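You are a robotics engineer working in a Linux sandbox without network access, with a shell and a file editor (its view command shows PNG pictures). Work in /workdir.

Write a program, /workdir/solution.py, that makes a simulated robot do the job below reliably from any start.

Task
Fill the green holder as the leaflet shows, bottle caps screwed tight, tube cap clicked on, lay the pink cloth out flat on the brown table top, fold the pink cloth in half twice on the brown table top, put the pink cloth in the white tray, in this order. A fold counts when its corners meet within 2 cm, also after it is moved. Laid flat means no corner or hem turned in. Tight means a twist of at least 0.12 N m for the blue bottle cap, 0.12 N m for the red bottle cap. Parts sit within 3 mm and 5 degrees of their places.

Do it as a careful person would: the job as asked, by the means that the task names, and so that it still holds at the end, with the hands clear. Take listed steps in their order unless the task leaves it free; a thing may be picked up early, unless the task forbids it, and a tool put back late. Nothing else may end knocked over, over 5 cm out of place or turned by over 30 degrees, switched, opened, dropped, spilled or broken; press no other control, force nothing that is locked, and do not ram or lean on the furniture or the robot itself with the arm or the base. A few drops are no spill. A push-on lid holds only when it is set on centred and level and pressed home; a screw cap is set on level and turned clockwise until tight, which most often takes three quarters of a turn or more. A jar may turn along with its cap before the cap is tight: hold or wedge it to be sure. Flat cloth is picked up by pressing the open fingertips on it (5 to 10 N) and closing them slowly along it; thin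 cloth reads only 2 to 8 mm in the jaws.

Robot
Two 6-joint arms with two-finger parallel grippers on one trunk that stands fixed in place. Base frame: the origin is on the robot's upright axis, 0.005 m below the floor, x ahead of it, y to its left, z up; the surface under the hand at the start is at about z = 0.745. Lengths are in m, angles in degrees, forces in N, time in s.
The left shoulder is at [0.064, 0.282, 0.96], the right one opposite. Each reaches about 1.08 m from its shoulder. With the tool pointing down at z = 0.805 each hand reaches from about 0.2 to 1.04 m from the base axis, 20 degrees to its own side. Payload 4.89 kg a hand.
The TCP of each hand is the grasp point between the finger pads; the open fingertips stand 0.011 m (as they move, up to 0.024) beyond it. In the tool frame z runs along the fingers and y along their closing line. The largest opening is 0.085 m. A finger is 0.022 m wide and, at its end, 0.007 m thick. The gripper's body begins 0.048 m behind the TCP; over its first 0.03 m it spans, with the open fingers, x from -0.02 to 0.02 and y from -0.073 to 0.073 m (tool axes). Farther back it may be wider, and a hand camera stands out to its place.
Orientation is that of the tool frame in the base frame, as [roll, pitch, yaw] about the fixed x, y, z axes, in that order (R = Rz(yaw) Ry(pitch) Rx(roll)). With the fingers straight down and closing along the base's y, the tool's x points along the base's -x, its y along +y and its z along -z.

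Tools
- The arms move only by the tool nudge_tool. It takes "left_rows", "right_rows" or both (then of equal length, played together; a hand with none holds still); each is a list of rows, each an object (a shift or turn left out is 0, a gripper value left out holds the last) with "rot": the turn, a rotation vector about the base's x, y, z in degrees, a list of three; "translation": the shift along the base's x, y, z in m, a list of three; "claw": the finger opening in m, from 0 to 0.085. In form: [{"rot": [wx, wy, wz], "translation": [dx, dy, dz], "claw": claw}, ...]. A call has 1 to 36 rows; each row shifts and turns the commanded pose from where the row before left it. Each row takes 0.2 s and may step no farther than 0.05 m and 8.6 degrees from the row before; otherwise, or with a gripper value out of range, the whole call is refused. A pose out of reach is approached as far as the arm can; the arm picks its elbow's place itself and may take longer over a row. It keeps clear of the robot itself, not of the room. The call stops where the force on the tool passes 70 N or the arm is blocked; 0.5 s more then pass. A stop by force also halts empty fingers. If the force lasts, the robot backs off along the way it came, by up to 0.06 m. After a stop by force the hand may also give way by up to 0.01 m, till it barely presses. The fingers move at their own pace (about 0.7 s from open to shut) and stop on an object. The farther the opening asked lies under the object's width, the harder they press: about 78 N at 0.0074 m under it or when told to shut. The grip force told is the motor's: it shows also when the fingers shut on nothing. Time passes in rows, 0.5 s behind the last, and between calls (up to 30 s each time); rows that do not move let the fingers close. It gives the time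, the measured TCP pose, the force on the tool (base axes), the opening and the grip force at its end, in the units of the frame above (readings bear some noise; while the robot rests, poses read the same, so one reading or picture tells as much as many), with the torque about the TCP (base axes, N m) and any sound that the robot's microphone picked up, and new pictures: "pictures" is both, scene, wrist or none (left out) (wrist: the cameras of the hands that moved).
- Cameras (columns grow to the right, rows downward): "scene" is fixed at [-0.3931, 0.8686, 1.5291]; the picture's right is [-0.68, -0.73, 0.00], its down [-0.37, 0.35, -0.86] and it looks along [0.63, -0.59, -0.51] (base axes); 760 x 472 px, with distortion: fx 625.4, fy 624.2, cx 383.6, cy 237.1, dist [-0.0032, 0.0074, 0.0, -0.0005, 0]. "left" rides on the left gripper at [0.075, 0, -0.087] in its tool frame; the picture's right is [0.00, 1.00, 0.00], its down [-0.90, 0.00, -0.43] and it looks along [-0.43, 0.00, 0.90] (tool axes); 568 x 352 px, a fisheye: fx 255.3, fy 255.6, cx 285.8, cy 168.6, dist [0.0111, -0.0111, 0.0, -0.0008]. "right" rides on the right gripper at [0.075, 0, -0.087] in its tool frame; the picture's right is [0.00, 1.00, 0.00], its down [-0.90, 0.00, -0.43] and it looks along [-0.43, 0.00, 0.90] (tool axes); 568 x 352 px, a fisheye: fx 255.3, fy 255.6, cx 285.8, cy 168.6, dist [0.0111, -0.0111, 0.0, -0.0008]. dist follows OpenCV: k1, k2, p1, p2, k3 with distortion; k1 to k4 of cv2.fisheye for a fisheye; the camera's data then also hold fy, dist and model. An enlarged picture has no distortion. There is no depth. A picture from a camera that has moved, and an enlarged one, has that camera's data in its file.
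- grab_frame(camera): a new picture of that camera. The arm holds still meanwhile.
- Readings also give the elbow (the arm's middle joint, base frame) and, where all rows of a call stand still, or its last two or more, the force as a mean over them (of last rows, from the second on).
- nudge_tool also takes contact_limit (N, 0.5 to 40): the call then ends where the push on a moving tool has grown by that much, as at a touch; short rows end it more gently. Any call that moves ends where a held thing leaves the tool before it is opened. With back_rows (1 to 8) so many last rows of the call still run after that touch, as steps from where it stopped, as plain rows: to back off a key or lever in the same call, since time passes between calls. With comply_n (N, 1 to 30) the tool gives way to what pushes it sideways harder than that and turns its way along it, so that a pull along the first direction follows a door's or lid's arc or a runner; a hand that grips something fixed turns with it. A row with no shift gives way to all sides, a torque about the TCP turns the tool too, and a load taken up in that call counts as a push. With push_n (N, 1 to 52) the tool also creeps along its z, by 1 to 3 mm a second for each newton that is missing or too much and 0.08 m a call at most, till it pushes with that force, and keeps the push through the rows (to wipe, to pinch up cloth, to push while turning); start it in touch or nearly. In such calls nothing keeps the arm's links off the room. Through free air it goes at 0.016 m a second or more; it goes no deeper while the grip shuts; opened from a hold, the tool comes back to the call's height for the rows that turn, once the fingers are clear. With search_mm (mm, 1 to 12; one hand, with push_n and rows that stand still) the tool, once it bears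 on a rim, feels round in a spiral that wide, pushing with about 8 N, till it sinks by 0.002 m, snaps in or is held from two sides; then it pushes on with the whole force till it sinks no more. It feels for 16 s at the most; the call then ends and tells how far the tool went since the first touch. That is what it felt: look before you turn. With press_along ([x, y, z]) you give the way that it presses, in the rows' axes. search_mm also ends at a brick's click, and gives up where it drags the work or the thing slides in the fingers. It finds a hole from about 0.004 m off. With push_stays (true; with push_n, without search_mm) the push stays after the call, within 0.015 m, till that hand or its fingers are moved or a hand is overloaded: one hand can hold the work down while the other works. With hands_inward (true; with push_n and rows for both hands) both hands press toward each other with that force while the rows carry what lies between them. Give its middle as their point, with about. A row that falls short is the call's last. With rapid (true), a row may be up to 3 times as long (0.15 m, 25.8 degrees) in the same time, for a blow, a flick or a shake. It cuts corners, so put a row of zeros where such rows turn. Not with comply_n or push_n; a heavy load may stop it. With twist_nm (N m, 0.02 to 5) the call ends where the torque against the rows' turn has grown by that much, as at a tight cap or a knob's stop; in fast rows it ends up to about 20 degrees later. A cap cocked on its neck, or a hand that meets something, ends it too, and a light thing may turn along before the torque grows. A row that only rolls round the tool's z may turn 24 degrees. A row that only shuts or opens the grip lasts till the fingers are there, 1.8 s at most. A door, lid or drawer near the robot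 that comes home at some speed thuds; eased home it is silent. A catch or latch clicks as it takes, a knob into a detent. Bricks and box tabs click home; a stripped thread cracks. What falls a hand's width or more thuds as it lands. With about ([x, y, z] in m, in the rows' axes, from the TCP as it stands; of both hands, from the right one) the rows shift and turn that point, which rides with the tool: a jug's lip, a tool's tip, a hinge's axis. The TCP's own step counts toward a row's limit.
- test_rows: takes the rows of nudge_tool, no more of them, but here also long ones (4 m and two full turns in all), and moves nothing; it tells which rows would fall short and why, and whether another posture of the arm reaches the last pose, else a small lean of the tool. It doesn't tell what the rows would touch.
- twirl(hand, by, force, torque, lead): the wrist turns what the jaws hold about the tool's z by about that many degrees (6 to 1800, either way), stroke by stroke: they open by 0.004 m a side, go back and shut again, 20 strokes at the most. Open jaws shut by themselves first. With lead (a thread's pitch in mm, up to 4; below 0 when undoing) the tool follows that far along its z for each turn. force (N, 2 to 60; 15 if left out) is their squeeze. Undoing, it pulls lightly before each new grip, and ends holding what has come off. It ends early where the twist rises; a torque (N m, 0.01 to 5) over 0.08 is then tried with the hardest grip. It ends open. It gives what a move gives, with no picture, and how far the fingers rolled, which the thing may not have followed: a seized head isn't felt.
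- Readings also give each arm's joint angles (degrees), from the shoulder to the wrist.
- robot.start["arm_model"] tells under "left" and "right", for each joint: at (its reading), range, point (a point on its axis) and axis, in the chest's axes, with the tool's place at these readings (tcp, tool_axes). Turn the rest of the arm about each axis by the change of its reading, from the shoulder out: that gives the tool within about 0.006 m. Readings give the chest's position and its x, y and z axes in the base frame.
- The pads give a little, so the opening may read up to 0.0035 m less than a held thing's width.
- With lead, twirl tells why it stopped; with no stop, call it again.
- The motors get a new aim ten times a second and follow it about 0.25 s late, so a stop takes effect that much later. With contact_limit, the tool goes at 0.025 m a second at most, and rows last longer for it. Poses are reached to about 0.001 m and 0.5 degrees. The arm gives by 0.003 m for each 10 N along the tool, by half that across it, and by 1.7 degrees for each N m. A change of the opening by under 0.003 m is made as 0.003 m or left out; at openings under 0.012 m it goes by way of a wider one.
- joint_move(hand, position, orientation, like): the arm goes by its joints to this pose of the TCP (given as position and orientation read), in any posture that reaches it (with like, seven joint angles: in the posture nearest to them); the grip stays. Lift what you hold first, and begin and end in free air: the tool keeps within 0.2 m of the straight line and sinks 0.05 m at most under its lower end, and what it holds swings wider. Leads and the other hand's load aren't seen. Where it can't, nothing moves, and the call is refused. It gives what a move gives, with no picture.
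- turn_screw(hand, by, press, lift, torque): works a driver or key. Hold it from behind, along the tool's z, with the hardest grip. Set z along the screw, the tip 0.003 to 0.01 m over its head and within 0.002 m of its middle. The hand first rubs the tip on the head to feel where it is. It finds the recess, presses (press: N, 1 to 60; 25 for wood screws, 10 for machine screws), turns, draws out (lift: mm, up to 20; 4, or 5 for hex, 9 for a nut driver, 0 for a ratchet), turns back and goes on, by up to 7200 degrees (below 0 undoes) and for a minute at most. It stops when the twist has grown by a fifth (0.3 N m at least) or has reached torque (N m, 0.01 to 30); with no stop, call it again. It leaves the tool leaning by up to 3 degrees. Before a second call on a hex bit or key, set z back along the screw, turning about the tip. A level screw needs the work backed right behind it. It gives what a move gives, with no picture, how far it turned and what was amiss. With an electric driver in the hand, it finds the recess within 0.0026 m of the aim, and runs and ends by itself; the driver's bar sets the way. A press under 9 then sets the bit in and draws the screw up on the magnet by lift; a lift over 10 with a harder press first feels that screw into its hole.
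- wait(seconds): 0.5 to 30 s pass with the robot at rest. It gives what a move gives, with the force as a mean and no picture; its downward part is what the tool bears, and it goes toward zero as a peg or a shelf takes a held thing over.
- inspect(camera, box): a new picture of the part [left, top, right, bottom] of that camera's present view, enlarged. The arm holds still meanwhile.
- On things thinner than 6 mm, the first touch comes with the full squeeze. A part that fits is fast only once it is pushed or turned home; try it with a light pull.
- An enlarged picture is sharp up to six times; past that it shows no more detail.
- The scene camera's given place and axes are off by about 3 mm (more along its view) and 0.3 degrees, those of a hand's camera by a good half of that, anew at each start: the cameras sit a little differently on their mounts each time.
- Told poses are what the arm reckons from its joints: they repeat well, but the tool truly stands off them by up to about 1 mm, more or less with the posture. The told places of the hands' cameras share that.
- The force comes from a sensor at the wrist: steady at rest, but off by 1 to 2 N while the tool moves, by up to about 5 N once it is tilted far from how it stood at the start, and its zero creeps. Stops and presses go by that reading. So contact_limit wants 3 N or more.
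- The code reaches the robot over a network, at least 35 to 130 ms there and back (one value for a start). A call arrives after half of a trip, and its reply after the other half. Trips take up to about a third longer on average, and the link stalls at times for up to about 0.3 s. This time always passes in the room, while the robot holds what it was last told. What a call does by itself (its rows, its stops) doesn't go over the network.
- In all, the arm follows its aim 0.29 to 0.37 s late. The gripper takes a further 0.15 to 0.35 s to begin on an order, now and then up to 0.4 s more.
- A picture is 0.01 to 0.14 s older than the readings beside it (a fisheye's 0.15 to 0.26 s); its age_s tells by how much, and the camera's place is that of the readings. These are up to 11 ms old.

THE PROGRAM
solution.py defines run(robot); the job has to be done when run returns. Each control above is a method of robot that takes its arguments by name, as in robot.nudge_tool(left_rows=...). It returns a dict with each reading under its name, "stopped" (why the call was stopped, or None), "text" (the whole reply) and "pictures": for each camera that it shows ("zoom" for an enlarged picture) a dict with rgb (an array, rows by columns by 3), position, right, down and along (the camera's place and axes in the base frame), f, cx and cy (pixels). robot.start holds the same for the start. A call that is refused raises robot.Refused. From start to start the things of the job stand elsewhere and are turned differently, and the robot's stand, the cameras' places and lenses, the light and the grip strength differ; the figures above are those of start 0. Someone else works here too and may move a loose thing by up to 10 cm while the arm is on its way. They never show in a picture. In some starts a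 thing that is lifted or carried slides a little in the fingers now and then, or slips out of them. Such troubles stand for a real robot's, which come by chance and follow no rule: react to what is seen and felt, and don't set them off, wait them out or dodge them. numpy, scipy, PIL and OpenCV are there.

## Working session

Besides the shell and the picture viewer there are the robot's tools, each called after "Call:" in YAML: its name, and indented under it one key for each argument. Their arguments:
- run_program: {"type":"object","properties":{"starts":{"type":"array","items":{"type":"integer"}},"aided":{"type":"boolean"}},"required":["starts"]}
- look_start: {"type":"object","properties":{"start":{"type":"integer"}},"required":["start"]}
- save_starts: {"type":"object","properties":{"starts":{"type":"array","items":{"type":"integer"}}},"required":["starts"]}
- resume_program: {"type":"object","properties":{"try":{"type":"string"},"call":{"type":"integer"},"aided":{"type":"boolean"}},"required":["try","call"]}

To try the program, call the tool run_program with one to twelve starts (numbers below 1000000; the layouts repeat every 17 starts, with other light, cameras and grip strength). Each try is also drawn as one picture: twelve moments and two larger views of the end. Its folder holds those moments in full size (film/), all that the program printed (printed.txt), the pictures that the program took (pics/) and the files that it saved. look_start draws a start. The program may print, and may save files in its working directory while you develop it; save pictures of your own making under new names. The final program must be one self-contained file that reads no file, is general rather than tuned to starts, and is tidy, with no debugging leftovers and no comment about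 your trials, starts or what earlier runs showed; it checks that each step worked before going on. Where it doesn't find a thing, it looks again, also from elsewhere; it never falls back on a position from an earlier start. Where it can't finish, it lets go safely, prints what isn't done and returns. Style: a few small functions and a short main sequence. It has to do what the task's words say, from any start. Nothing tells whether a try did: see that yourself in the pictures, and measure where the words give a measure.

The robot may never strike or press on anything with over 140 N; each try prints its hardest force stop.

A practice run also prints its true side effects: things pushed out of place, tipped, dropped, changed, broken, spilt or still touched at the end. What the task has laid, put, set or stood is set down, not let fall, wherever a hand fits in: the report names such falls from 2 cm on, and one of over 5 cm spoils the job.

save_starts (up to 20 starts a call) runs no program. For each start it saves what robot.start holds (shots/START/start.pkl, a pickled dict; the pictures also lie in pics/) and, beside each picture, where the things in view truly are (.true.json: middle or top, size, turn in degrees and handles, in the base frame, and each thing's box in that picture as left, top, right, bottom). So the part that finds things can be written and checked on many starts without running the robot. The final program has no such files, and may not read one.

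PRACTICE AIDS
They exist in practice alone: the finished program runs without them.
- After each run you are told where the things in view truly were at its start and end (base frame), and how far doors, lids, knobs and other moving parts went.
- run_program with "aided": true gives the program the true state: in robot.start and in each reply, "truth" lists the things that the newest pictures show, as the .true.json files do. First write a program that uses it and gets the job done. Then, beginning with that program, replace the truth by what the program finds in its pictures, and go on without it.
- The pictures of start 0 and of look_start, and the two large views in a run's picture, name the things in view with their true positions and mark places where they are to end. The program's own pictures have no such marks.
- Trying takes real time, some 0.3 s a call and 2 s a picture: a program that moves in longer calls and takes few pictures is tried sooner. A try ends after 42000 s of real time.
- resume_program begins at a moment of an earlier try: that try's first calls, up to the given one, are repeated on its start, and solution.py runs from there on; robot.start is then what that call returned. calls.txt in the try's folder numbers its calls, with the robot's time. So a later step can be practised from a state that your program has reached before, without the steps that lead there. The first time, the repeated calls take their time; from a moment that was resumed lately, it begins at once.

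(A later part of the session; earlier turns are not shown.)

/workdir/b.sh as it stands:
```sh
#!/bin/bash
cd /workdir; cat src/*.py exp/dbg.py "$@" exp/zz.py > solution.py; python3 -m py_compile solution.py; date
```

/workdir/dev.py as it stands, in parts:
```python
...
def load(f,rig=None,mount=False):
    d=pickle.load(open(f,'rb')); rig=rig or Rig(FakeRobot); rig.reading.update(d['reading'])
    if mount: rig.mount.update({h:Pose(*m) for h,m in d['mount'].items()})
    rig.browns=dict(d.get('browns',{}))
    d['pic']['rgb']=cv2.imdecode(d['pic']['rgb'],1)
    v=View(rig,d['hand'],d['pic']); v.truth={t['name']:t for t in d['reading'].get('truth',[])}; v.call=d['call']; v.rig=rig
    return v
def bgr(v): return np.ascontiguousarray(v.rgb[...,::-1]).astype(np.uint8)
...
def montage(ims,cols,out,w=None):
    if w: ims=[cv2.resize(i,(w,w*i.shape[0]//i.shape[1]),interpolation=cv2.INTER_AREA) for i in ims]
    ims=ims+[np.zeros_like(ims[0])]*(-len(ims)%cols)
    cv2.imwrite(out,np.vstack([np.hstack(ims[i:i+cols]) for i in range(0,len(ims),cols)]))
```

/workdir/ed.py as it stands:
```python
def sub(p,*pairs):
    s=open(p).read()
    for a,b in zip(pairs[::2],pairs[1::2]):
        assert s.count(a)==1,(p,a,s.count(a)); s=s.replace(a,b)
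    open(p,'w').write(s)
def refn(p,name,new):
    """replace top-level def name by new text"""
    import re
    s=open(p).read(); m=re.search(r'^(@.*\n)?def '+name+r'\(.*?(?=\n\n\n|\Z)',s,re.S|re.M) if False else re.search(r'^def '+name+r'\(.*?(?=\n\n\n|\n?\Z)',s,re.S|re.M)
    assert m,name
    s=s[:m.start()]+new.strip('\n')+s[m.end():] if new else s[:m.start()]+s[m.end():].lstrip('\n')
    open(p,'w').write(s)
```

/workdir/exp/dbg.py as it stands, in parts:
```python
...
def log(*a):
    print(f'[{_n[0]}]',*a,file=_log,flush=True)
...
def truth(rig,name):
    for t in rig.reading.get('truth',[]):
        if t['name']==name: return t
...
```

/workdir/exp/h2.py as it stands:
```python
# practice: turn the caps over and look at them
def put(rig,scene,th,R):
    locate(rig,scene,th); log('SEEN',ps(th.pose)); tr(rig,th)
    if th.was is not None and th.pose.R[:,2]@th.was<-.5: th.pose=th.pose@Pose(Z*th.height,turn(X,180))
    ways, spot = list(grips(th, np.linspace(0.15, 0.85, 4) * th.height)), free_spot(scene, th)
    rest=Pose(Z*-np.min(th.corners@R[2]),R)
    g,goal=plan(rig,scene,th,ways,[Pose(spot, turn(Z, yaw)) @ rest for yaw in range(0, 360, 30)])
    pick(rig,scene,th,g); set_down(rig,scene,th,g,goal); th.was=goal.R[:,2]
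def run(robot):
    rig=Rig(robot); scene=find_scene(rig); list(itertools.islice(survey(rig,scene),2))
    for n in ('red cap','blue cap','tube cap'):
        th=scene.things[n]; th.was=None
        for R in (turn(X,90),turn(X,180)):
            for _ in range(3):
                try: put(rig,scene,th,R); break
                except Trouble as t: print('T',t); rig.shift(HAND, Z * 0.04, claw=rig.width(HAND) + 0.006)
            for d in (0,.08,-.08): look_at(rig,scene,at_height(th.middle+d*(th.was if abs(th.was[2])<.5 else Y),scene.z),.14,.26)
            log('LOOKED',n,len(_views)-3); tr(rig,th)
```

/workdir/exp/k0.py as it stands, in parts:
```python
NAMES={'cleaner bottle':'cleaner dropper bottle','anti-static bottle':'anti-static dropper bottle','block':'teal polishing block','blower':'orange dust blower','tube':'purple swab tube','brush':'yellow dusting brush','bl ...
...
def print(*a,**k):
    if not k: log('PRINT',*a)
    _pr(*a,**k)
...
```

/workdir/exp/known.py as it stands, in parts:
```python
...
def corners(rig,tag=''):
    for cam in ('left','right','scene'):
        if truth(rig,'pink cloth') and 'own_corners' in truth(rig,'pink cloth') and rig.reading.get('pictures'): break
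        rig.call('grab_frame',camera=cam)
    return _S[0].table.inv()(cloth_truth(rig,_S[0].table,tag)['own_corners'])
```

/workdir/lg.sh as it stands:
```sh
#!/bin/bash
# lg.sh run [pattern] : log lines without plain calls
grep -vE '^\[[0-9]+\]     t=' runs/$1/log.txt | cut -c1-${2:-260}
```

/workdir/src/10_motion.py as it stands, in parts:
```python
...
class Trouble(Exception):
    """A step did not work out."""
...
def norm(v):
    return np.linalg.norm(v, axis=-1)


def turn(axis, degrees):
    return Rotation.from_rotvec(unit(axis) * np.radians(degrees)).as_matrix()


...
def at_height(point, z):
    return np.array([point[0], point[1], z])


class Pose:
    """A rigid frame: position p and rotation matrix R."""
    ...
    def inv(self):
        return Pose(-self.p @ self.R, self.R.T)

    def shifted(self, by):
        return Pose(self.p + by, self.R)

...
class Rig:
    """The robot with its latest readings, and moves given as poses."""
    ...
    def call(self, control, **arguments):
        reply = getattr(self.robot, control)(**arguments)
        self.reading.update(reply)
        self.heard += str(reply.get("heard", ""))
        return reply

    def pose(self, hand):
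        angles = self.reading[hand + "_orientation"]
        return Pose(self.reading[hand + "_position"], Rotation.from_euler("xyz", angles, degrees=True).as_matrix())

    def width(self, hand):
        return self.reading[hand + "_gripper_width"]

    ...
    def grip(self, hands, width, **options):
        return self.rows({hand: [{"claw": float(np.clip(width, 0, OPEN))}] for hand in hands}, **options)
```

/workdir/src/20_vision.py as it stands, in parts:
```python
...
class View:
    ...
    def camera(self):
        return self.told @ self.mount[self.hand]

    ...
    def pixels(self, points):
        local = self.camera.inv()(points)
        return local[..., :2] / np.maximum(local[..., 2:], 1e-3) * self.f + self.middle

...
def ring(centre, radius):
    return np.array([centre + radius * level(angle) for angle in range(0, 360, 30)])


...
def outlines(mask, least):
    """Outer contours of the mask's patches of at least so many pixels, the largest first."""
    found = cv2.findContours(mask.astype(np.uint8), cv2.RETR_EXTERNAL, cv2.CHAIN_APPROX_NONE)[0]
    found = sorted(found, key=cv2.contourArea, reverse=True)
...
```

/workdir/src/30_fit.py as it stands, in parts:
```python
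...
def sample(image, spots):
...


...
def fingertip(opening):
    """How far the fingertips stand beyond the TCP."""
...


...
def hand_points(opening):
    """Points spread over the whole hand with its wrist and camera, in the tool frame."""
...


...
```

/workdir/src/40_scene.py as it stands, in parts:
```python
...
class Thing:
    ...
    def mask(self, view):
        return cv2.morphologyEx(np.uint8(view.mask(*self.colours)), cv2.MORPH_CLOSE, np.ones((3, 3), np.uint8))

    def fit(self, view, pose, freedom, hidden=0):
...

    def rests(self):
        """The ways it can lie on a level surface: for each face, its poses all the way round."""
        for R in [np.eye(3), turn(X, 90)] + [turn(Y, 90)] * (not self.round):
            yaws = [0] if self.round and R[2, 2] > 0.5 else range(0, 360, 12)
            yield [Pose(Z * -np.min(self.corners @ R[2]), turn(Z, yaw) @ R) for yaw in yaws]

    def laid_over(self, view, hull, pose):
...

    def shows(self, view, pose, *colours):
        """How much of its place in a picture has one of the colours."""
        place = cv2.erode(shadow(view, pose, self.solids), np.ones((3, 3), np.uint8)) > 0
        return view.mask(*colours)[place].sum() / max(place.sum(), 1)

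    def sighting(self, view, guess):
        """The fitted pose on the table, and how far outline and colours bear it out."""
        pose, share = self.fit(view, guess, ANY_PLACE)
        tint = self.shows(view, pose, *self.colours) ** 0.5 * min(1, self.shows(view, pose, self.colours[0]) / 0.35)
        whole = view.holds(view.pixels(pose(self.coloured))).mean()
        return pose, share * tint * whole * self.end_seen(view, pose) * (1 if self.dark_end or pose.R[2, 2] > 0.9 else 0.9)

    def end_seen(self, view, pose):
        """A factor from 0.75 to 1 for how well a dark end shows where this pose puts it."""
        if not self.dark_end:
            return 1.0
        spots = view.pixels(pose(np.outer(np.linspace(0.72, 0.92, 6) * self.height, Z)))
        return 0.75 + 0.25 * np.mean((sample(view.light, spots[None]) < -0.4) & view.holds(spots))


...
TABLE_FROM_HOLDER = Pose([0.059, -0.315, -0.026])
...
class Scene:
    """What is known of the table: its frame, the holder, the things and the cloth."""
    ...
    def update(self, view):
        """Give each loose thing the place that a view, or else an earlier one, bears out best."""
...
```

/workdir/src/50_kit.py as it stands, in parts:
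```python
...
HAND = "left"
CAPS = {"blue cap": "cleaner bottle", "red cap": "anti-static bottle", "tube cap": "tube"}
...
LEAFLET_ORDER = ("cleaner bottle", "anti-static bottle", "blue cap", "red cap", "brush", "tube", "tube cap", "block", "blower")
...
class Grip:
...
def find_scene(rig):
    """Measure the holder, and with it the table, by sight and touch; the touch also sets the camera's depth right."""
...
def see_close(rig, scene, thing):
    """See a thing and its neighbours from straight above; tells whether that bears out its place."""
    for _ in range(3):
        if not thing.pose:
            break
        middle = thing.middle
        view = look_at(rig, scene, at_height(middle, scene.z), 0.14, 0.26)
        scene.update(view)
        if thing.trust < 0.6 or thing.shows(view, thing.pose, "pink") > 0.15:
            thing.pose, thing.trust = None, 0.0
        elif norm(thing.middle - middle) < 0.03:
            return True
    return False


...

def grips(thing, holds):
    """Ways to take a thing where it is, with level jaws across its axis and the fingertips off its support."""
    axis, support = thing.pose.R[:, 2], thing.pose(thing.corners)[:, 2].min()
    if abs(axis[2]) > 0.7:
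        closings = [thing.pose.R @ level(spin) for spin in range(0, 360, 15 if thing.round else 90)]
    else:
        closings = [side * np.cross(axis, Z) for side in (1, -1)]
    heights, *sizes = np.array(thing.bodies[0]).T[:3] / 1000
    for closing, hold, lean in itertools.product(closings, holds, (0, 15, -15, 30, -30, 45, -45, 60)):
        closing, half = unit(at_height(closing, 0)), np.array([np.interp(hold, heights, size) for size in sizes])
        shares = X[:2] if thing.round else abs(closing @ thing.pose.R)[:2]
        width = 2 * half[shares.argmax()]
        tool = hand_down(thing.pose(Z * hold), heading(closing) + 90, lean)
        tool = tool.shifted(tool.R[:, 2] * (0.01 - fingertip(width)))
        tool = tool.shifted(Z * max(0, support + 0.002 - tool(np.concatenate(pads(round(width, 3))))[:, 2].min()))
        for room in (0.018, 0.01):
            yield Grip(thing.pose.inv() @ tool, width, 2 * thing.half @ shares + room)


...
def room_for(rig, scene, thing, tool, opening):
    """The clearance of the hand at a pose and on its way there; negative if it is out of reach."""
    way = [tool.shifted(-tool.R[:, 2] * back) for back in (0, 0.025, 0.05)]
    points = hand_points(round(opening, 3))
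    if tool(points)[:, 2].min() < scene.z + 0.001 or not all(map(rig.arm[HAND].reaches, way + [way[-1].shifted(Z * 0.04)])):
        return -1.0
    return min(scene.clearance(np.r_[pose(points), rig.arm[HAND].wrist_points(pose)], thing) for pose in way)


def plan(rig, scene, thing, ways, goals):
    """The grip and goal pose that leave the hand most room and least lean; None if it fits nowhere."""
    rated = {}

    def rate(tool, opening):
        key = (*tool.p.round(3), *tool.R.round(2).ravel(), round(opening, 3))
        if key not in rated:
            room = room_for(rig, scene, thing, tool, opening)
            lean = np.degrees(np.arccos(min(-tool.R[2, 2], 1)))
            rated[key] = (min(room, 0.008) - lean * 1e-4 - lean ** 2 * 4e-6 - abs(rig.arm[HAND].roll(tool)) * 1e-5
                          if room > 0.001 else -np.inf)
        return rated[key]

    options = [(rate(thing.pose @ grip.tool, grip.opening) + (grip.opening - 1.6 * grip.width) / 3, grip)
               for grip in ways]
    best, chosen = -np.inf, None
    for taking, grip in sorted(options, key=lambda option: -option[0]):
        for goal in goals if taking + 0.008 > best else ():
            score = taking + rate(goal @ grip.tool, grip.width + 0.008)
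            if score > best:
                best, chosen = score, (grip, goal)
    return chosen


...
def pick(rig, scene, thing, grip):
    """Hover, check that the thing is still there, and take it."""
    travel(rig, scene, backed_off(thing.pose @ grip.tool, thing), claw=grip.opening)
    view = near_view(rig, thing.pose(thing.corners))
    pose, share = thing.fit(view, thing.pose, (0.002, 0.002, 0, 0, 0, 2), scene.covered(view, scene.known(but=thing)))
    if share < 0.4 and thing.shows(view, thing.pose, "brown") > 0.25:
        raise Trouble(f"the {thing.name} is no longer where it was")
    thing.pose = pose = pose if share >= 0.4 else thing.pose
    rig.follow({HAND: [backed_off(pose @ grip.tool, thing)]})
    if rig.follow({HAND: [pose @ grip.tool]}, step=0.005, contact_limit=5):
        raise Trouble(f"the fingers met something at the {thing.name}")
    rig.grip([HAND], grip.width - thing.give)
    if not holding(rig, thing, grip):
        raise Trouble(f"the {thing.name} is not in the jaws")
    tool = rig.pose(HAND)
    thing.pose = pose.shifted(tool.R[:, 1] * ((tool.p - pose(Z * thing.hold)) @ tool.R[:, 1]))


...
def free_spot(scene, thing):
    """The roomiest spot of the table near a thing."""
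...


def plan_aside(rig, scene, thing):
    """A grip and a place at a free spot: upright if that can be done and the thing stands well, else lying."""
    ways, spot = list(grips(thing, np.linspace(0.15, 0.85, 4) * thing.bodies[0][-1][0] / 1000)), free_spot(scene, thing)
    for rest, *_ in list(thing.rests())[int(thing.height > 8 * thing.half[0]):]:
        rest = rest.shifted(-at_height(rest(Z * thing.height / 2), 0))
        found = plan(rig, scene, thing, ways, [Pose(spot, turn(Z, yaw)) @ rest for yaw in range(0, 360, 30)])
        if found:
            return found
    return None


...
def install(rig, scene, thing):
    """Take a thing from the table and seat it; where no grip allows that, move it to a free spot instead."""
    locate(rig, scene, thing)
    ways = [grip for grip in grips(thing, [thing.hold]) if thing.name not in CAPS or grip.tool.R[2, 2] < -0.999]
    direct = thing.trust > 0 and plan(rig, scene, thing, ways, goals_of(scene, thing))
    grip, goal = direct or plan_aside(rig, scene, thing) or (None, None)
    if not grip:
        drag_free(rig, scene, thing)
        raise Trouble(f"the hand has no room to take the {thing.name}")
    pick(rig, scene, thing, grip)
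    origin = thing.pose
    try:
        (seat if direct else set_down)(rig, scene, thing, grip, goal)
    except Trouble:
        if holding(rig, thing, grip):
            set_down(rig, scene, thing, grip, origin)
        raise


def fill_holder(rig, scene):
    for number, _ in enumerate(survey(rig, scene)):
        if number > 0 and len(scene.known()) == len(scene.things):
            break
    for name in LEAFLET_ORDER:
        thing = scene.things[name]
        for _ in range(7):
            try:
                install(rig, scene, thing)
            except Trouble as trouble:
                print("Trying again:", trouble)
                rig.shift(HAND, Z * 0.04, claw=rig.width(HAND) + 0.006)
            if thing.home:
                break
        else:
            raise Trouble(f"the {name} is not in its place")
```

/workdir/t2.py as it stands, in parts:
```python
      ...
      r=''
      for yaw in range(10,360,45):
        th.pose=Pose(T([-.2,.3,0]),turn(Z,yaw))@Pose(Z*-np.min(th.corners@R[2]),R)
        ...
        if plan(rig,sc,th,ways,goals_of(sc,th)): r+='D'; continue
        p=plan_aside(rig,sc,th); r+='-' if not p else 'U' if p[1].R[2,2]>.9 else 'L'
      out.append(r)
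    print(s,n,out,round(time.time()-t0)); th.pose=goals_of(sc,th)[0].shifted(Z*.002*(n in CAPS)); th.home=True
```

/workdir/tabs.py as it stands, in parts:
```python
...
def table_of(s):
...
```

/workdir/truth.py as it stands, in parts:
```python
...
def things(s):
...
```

```bash
cd /workdir && python3 - <<'E'
from ed import *
p='src/50_kit.py'
sub(p,'def grips(thing, holds):','def grips(thing, holds, depths):',
'for closing, hold, lean in itertools.product(closings, holds, (0','for closing, hold, depth, lean in itertools.product(closings, holds, depths, (0',
'(0.01 - fingertip(width))','(depth - fingertip(width))','grips(thing, [thing.hold])','grips(thing, [thing.hold], [0.01])',
'np.arccos(min(-tool.R[2, 2], 1))','np.arccos(np.clip(-tool.R[2, 2], -1, 1))',
'''    way = [tool.shifted(-tool.R[:, 2] * back) for back in (0, 0.025, 0.05)]
    points = hand_points(round(opening, 3))
    if tool(points)[:, 2].min() < scene.z + 0.001 or not all(''','''    way = [tool.shifted(-tool.R[:, 2] * back) for back in (0, 0.025, 0.05)]
    points = hand_points(round(opening, 3))
    if np.min(points @ tool.R[2]) + tool.p[2] < scene.z + 0.001 or not all(''',
'''    def rate(tool, opening):
''','''    def rate(tool, opening):
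        if tool.R[2, 2] > -0.2:
            return -np.inf
''')
refn(p,'plan_aside','''
def plan_aside(rig, scene, thing):
    """A grip and a place at a free spot: upright if that can be done and the thing stands well, else lying crosswise."""
    holds, spot = np.linspace(0.15, 0.85, 4) * thing.bodies[0][-1][0] / 1000, free_spot(scene, thing)
    upright = [Pose(spot, turn(Z, yaw)) for yaw in range(0, 360, 30) if thing.height < 8 * thing.half[0]]
    lying = [Pose(spot + Z * thing.half[1], turn(Z, yaw) @ turn(X, 90) @ turn(Z, spin)) @ Pose(-Z * thing.height / 2)
             for yaw in (-20, 0, 180, 200) for spin in (0, 90)]
    options = (plan(rig, scene, thing, grips(thing, holds, depth), goals) for goals in (upright, lying) for depth in (0.01, 0.004))
    return next(filter(None, options), None)
''')
sub(p,'def grips(thing, holds, depths):','def grips(thing, holds, depth):','for closing, hold, depth, lean in itertools.product(closings, holds, depths, (0','for closing, hold, lean in itertools.product(closings, holds, (0','[thing.hold], [0.01]','[thing.hold], 0.01',
'''Pose(spot + Z * thing.half[1], turn(Z, yaw) @ turn(X, 90) @ turn(Z, spin)) @ Pose(-Z * thing.height / 2)
             for yaw in (-20, 0, 180, 200) for spin in (0, 90)]''','''Pose(spot + Z * half, turn(Z, yaw) @ turn(X, 90) @ turn(Z, spin)) @ Pose(-Z * thing.height / 2)
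             for yaw in (-20, 0, 180, 200) for spin, half in zip((90, 0), thing.half)]''')
sub('exp/h2.py','4) * th.height))','4) * th.height,.004))')
E
timeout 550 python3 t2.py;./b.sh exp/k0.py exp/c0.py exp/h1.py exp/h2.py
```

```text
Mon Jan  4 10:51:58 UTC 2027Traceback (most recent call last):
  File "/workdir/t2.py", line 13, in <module>
    ways = [g for g in grips(th, [th.hold]) if n not in CAPS or g.tool.R[2, 2] < -0.999]
                       ~~~~~^^^^^^^^^^^^^^^
TypeError: grips() missing 1 required positional argument: 'depth'
```

```bash
cd /workdir && sed -i 's/\[th.hold\])/[th.hold],.01)/' t2.py && timeout 570 python3 t2.py
```

```text
(no output)
```

```bash
cd /workdir && cat > t3.py <<'E'
from dev import *
from tabs import table_of
import cProfile,pstats
rig=Rig(FakeRobot); T=table_of(0); sc=Scene(T@TABLE_FROM_HOLDER.inv()); th=sc.things['blue cap']; R=turn(X,180)
th.pose=Pose(T([-.2,.3,0]))@Pose(Z*-np.min(th.corners@R[2]),R)
cProfile.run('print(plan_aside(rig,sc,th))','/tmp/p'); pstats.Stats('/tmp/p').sort_stats('cumtime').print_stats(14)
E
timeout 500 python3 t3.py | cut -c1-130 | grep -v '^$'
```

```text
(Grip(tool=<dev.Pose object at 0x7f28fbb9d610>, width=np.float64(0.022600000000000002), opening=np.float64(0.0406)), <dev.Pose obj
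Mon Jan  4 11:01:49 2027    /tmp/p
         11516532 function calls (11504140 primitive calls) in 10.945 seconds
   Ordered by: cumulative time
   List reduced from 153 to 14 due to restriction <14>
   ncalls  tottime  percall  cumtime  percall filename:lineno(function)
        1    0.000    0.000   10.945   10.945 {built-in method builtins.exec}
        1    0.000    0.000   10.945   10.945 <string>:1(<module>)
        1    0.000    0.000   10.945   10.945 /workdir/src/50_kit.py:287(plan_aside)
        1    0.000    0.000   10.934   10.934 {built-in method builtins.next}
        5    0.006    0.001   10.934    2.187 /workdir/src/50_kit.py:293(<genexpr>)
        4    0.047    0.012   10.928    2.732 /workdir/src/50_kit.py:192(plan)
    59424    0.101    0.000   10.258    0.000 /workdir/src/50_kit.py:196(rate)
     5608    0.082    0.000    9.617    0.002 /workdir/src/50_kit.py:183(room_for)
20734/8350    0.012    0.000    6.380    0.001 {built-in method builtins.min}
    16512    0.035    0.000    6.373    0.000 /workdir/src/50_kit.py:189(<genexpr>)
    12531    1.016    0.000    4.531    0.000 /workdir/src/40_scene.py:227(clearance)
    50264    0.458    0.000    3.346    0.000 /workdir/src/10_motion.py:106(wrist_links)
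     4464    0.010    0.000    3.027    0.001 {built-in method builtins.all}
    17008    0.046    0.000    3.018    0.000 /workdir/src/10_motion.py:124(reaches)
```

```bash
cd /workdir && python3 - <<'E'
from ed import *
p='src/50_kit.py'
sub(p,'''        if tool.R[2, 2] > -0.2:
            return -np.inf
''','','''               for grip in ways]
''','''               for grip in ways if goals and (goals[0] @ grip.tool).R[2, 2] < -0.2]
''')
sub('t2.py','range(10,360,45)','range(10,360,45 if R[2,2]>-.5 else 360)','round(time.time()-t0))','round(time.time()-t0),flush=True)')
E
sed -n '/^def plan(/,/^def near_view/p' src/50_kit.py | tail -16; timeout 570 python3 t2.py
```

```text
            rated[key] = (min(room, 0.008) - lean * 1e-4 - lean ** 2 * 4e-6 - abs(rig.arm[HAND].roll(tool)) * 1e-5
                          if room > 0.001 else -np.inf)
        return rated[key]

    options = [(rate(thing.pose @ grip.tool, grip.opening) + (grip.opening - 1.6 * grip.width) / 3, grip)
               for grip in ways if goals and (goals[0] @ grip.tool).R[2, 2] < -0.2]
    best, chosen = -np.inf, None
    for taking, grip in sorted(options, key=lambda option: -option[0]):
        for goal in goals if taking + 0.008 > best else ():
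            score = taking + rate(goal @ grip.tool, grip.width + 0.008)
            if score > best:
                best, chosen = score, (grip, goal)
    return chosen


def near_view(rig, *clouds):
0 cleaner bottle ['DDDDDDDD', 'DDDDDDDD'] 1
0 anti-static bottle ['UUUUUUUU', 'DDDDDDDD'] 5
0 blue cap ['UUUUUUUU', 'L'] 7
0 red cap ['UUUUUUUU', 'L'] 8
0 brush ['DDDDDDDD'] 5
0 tube ['DD-DDDDD'] 7
0 tube cap ['UU-UUUUU', '-'] 9
0 block ['DD-DDDDD', '-DDDDDDD'] 5
0 blower ['DU-DDUDD'] 10
8 cleaner bottle ['DDDDDDDD', 'DDDDDDDD'] 0
8 anti-static bottle ['UUUUUUUU', 'UDDDDDDD'] 4
8 blue cap ['UU-UUUUU', '-'] 5
8 red cap ['UU-UUUUU', '-'] 5
8 brush ['DDDDDDDD'] 3
8 tube ['DD-DDDDD'] 4
8 tube cap ['UU-UUUUU', '-'] 7
8 block ['DD-DDDDD', '-UUUUUUU'] 9
8 blower ['DU-UDDDD'] 7
```

```bash
cd /workdir && python3 - <<'E'
from ed import *
p='src/50_kit.py'
sub(p,'if goals and (goals[0] @ grip.tool).R[2, 2] < -0.2]','if any(goal.R[2] @ grip.tool.R[:, 2] < -0.2 for goal in goals)]',
'''Pose(spot + Z * half, turn(Z, yaw) @ turn(X, 90) @ turn(Z, spin)) @ Pose(-Z * thing.height / 2)
             for yaw in (-20, 0, 180, 200) for spin, half in zip((90, 0), thing.half)]''','''thing.resting(turn(Z, yaw) @ turn(X, 90) @ turn(Z, spin)).shifted(spot)
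             for yaw in (0, 180) for spin in range(0, 360, 15 if thing.round else 90)]''')
sub('src/40_scene.py','''            yield [Pose(Z * -np.min(self.corners @ R[2]), turn(Z, yaw) @ R) for yaw in yaws]
''','''            yield [self.resting(turn(Z, yaw) @ R) for yaw in yaws]
''','''    def rests(self):''','''    def resting(self, R):
        """Its pose, turned so, on a level surface with its middle over the origin."""
        return Pose(at_height(-R[:, 2] * self.height / 2, -np.min(self.corners @ R[2])), R)

    def rests(self):''')
E
timeout 570 python3 t2.py; ./b.sh exp/k0.py exp/c0.py exp/h1.py exp/h2.py
```

```text
0 cleaner bottle ['DDDDDDDD', 'DDDDDDDD'] 1
0 anti-static bottle ['UUUUUUUU', 'DDDDDDDD'] 4
0 blue cap ['UUUUUUUU', 'L'] 11
0 red cap ['UUUUUUUU', 'L'] 12
0 brush ['DDDDDDDD'] 5
0 tube ['DDLDDDDD'] 8
0 tube cap ['UULUUUUU', 'L'] 15
0 block ['DDLDDDDD', 'LDDDDDDD'] 7
0 blower ['DULDDUDD'] 12
8 cleaner bottle ['DDDDDDDD', 'DDDDDDDD'] 0
8 anti-static bottle ['UUUUUUUU', 'UDDDDDDD'] 4
8 blue cap ['UULUUUUU', 'L'] 11
8 red cap ['UULUUUUU', 'L'] 12
8 brush ['DDDDDDDD'] 4
8 tube ['DDLDDDDD'] 6
8 tube cap ['UULUUUUU', 'L'] 13
8 block ['DDLDDDDD', 'LUUUUUUU'] 12
8 blower ['DULUDDDD'] 9
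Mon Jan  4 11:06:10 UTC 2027
```

Call:
run_program:
  starts: [32]
  aided: true

```text
start 32: the program ran to its end; ended at 150 s after 85 calls; force stops 0; side effects: none; picture: runs/059_start32/film.png
truly, at the start (base frame, m): cleaner dropper bottle middle [0.697, 0.44, 0.783], turned -130.0 degrees; anti-static dropper bottle middle [0.637, 0.132, 0.783], turned 50.0 degrees; yellow dusting brush middle [0.542, 0.329, 0.749], turned 81.0 degrees; purple swab tube middle [0.718, 0.253, 0.778], turned -50.0 degrees; orange dust blower middle [0.624, 0.285, 0.788], turned -89.0 degrees; teal polishing block middle [0.563, 0.157, 0.768], turned -163.0 degrees; blue bottle cap middle [0.626, 0.461, 0.754], turned -39.0 degrees; red bottle cap middle [0.567, 0.082, 0.754], turned -19.0 degrees; white tube cap middle [0.554, 0.229, 0.75], turned 92.0 degrees; pink cloth middle [0.675, -0.071, 0.76], its own corners [[0.689, -0.005, 0.743], [0.734, -0.094, 0.743], [0.726, -0.201, 0.743], [0.613, -0.069, 0.743]], 31% lying open; brown table top top [0.803, -0.019, 0.742], turned -94.0 degrees; tray top [0.633, -0.339, 0.746], turned -94.0 degrees; white tray middle [0.633, -0.339, 0.752], turned -94.0 degrees
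truly, at the end (base frame, m): cleaner dropper bottle middle [0.697, 0.44, 0.783], turned -130.0 degrees; anti-static dropper bottle middle [0.637, 0.132, 0.783], turned 50.0 degrees; yellow dusting brush middle [0.542, 0.329, 0.749], turned 81.0 degrees; purple swab tube middle [0.718, 0.253, 0.778], turned -50.0 degrees; orange dust blower middle [0.624, 0.285, 0.788], turned -89.0 degrees; teal polishing block middle [0.563, 0.157, 0.768], turned -163.0 degrees; blue bottle cap middle [0.615, 0.494, 0.754], turned -15.0 degrees; red bottle cap middle [0.627, 0.373, 0.754], turned -52.0 degrees; white tube cap middle [0.554, 0.229, 0.75], turned 92.0 degrees; pink cloth middle [0.675, -0.071, 0.76], its own corners [[0.689, -0.005, 0.743], [0.734, -0.094, 0.743], [0.726, -0.201, 0.743], [0.613, -0.069, 0.743]], 31% lying open; brown table top top [0.803, -0.019, 0.742], turned -94.0 degrees; tray top [0.633, -0.339, 0.746], turned -94.0 degrees; white tray middle [0.633, -0.339, 0.752], turned -94.0 degrees; wiping kit leaflet middle [0.98, 0.076, 0.875], turned -107.0 degrees
```

```bash
cd /workdir && ./lg.sh 059_start32 200 | grep -vE "SCENE|FIT holder|PLAN" | sed -E 's/mine \(array.*\), /mine /'
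```

```text
[6] CAL left True [ 0.     -0.0016 -0.0003]
[10] TOP -0.0
[11] TABLE [0.80214, -0.01933, 0.74096] -3.73 mount [0.0, -0.00157, -0.00026]
[17] SEEN [566.3, 82.1, 741.0] z[0.0, 0.0, 1.0] yaw10.2
[17] TRUE  red cap ([0.567, 0.082, 0.754], -19.0, 0, [0.742, 0.765]) mine '[566.3, 82.1, 741.0] z[0.0, 0.0, 1.0] yaw10.2')
[19]   FIT red cap v 7 0.93 d [ 0.8 -4.2  0. ] [0.  0.  0.1]
[32] LOOKED red cap 8
[32] TRUE  red cap ([0.618, 0.377, 0.754], -120.0, 90, [0.738, 0.77]) mine '[627.3, 372.9, 752.2] z[-0.866, 0.5, 0.0] yaw-120.0')
[34] SEEN [627.2, 371.0, 752.2] z[-0.864, 0.503, 0.0] yaw-120.2
[34] TRUE  red cap ([0.618, 0.377, 0.754], -120.0, 90, [0.738, 0.77]) mine '[627.2, 371.0, 752.2] z[-0.864, 0.503, 0.0] yaw-120.2')
[36]   FIT red cap v 12 0.99 d [-0.3  0.2  0. ] [0.  0.  0.3]
[49] LOOKED red cap 13
[49] TRUE  red cap ([0.627, 0.373, 0.754], -52.0, 180, [0.742, 0.765]) mine '[627.3, 372.9, 763.7] z[-0.0, 0.0, -1.0] yaw-90.0')
[51] SEEN [625.3, 461.5, 741.0] z[0.0, 0.0, 1.0] yaw25.9
[51] TRUE  blue cap ([0.626, 0.461, 0.754], -39.0, 0, [0.742, 0.765]) mine '[625.3, 461.5, 741.0] z[0.0, 0.0, 1.0] yaw25.9')
[53]   FIT blue cap v 17 0.92 d [ 0.1 -0.4  0. ] [ 0.  0. -1.]
[66] LOOKED blue cap 18
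[66] TRUE  blue cap ([0.603, 0.491, 0.753], -60.0, 90, [0.737, 0.77]) mine '[615.1, 493.9, 752.2] z[-0.866, -0.5, 0.0] yaw-60.0')
[68] SEEN [613.1, 496.5, 752.2] z[-0.866, -0.501, 0.0] yaw-59.9
[68] TRUE  blue cap ([0.603, 0.491, 0.753], -60.0, 90, [0.737, 0.77]) mine '[613.1, 496.5, 752.2] z[-0.866, -0.501, 0.0] yaw-59.9')
[70]   FIT blue cap v 22 0.92 d [-0.8  0.5  0. ] [-0.  -0.   0.1]
[83] LOOKED blue cap 23
[83] TRUE  blue cap ([0.615, 0.494, 0.754], -15.0, 180, [0.742, 0.765]) mine '[615.1, 493.9, 763.7] z[-0.0, -0.0, -1.0] yaw-60.0')
[85] SEEN [553.6, 228.6, 741.0] z[0.0, 0.0, 1.0] yaw-1.7
[85] TRUE  tube cap ([0.554, 0.229, 0.75], 92.0, 0, [0.742, 0.758]) mine '[553.6, 228.6, 741.0] z[0.0, 0.0, 1.0] yaw-1.7')
[85] CRASH Traceback (most recent call last):
  File "solution.py", line 1838, in run
    try: _run(robot)
         ~~~~^^^^^^^
  File "solution.py", line 1832, in run
    try: put(rig,scene,th,R); break
         ~~~^^^^^^^^^^^^^^^^
  File "solution.py", line 1824, in put
    g,goal=plan(rig,scene,th,ways,[Pose(spot, turn(Z, yaw)) @ rest for yaw in range(0, 360, 30)])
    ^^^^^^
TypeError: cannot unpack non-iterable NoneType object
```

```bash
cd /workdir && cat > t3.py <<'E'
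from dev import *
ims=[]
for n,ids in (('red bottle cap',(6,8,9,10,13,14)),('blue bottle cap',(16,18,19,20,23,24)),('white tube cap',(26,4,5))):
  for i in ids:
    v=load(f'runs/059_start32/view{i:03d}.pkl',mount=True); t=v.truth.get(n)
    if t: ims.append(cv2.resize(cv2.getRectSubPix(bgr(v),(110,110),tuple(v.pixels(np.array(t['centre'])).tolist())),(230,230),interpolation=cv2.INTER_CUBIC))
montage(ims,6,'m.png')
E
python3 t3.py
```

```text
(no output)
```

View /workdir/m.png

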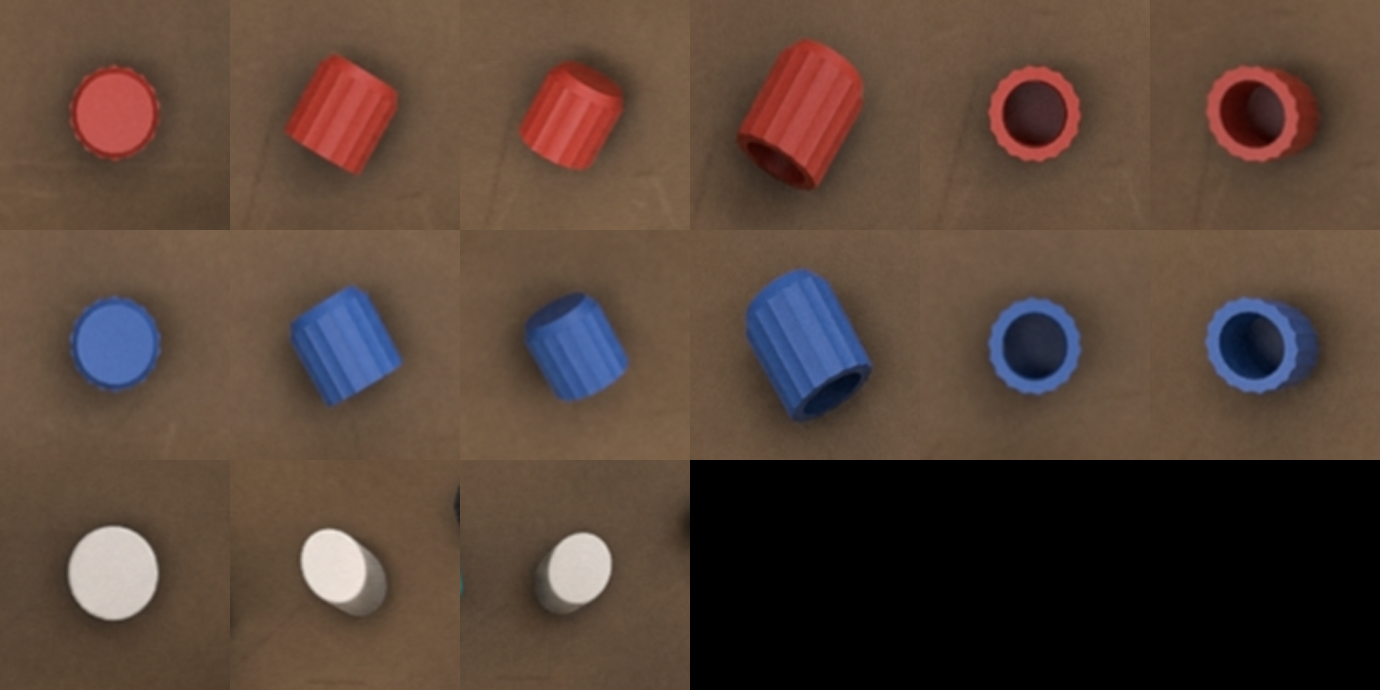

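```bash
cd /workdir && python3 - <<'E'
from ed import *
p='src/50_kit.py'
sub(p,'''        middle = thing.middle
        view = look_at''','''        middle, axis = thing.middle, thing.pose.R[:, 2]
        view = look_at''','''        elif norm(thing.middle - middle) < 0.03:
''','''        elif norm(thing.middle - middle) < 0.03:
            if thing.name in CAPS and (thing.hollow(view) if thing.upright else thing.pose.R[:, 2] @ axis < -0.5):
                thing.pose = thing.pose @ Pose(Z * thing.height, turn(X, 180))
''','pose if share >= 0.4 else thing.pose','pose if share >= 0.4 and view.camera.R[2, 2] < -0.65 else thing.pose','for _ in range(7):','for _ in range(12):')
p='src/40_scene.py'
sub(p,'''        return cv2.morphologyEx(np.uint8(view.mask(*self.colours)), cv2.MORPH_CLOSE, np.ones((3, 3), np.uint8))
''','''        mask = cv2.morphologyEx(np.uint8(view.mask(*self.colours)), cv2.MORPH_CLOSE, np.ones((3, 3), np.uint8))
        return cv2.fillPoly(mask, [np.int32(patch) for patch in outlines(mask, 100)], 1)
''','''    def shows(self, view, pose, *colours):
        """How much of its place in a picture has one of the colours."""''','''    def shows(self, view, pose, mask):
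        """How much of its place in a picture lies in a mask."""''','return view.mask(*colours)[place]','return mask[place]',
'self.shows(view, pose, *self.colours) ** 0.5 * min(1, self.shows(view, pose, self.colours[0]) / 0.35)','self.shows(view, pose, self.mask(view)) ** 0.5 * min(1, self.shows(view, pose, view.mask(self.colours[0])) / 0.3)',
'''    def end_seen(self''','''    def hollow(self, view):
        """Whether the middle of a cap's upper end is darker than its rim."""
        rim, middle = (sample(view.light, view.pixels(ring(self.pose(Z * self.height), r))[None]).mean() for r in (0.0098, 0.004))
        return rim - middle > 0.12

    def end_seen(self''')
sub('src/50_kit.py','thing.shows(view, thing.pose, "pink")','thing.shows(view, thing.pose, view.mask("pink"))','thing.shows(view, thing.pose, "brown")','thing.shows(view, thing.pose, view.mask("brown"))')
E
cat > exp/h3.py <<'E'
# practice only: let each thing go once on its way, to exercise the recovery
_carry=carry; _dropped=set(); _rng=[None]
def carry(rig,scene,thing,goal):
    if thing.name in _dropped or _rng[0].random()<.25: return _carry(rig,scene,thing,goal)
    _dropped.add(thing.name); f=rig.follow; u=_rng[0].uniform(.3,1.05)
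    rig.follow=lambda paths,**k: f({h:p[:max(2,int(len(p)*u))] for h,p in paths.items()},**k)
    try: _carry(rig,scene,thing,goal)
    finally: del rig.follow
    rig.grip([HAND],rig.width(HAND)+.012); rig.call('wait',seconds=1); rig.call('grab_frame',camera='left')
    t=truth(rig,NAMES[thing.name]); log('DROP',thing.name,round(u,2),scene.table.inv()(thing.middle).round(3),'->',t and (scene.table.inv()(t['centre']).round(3),t['tilt']))
    raise Trouble('practice drop')
def run(robot):
    global LEAFLET_ORDER
    rig=Rig(robot); _rng[0]=np.random.default_rng(int(abs(robot.start['left_position'][0])*1e4)); scene=find_scene(rig)
    try: fill_holder(rig,scene)
    except Trouble as t: print('FAILED',t)
_pr=lambda *a,**k: None
def print(*a,**k):
    if k: k['file'].write(' '.join(map(str,a))+'\n'); k['file'].flush()
    else: log('PRINT',*a)
E
./b.sh exp/k0.py exp/c0.py exp/h1.py exp/h3.py; cat > t3.py <<'E'
from dev import *
sc=Scene(Pose([0.80214, -0.01933, 0.74096],turn(Z,-3.73))@TABLE_FROM_HOLDER.inv())
for i in (4,5,6,8,13,18,23,26):
    v=load(f'runs/059_start32/view{i:03d}.pkl',mount=True); sc.update(v)
    print(i,[(n[:3],round(float(t.trust),2),bool(t.upright),bool(t.hollow(v))) for n,t in sc.things.items() if n in CAPS and t.pose])
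E
python3 t3.py
```

```text
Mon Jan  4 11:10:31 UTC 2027
4 [('blu', 0.98, True, False), ('tub', 1.0, True, False)]Traceback (most recent call last):
  File "/workdir/t3.py", line 4, in <module>
    v=load(f'runs/059_start32/view{i:03d}.pkl',mount=True); sc.update(v)
                                                            ~~~~~~~~~^^^
  File "/workdir/src/40_scene.py", line 220, in update
    if thing.shows(view, thing.pose, "brown") > 0.5:
       ~~~~~~~~~~~^^^^^^^^^^^^^^^^^^^^^^^^^^^
  File "/workdir/src/40_scene.py", line 97, in shows
    return mask[place].sum() / max(place.sum(), 1)
           ~~~~^^^^^^^
TypeError: only integer scalar arrays can be converted to a scalar index
```

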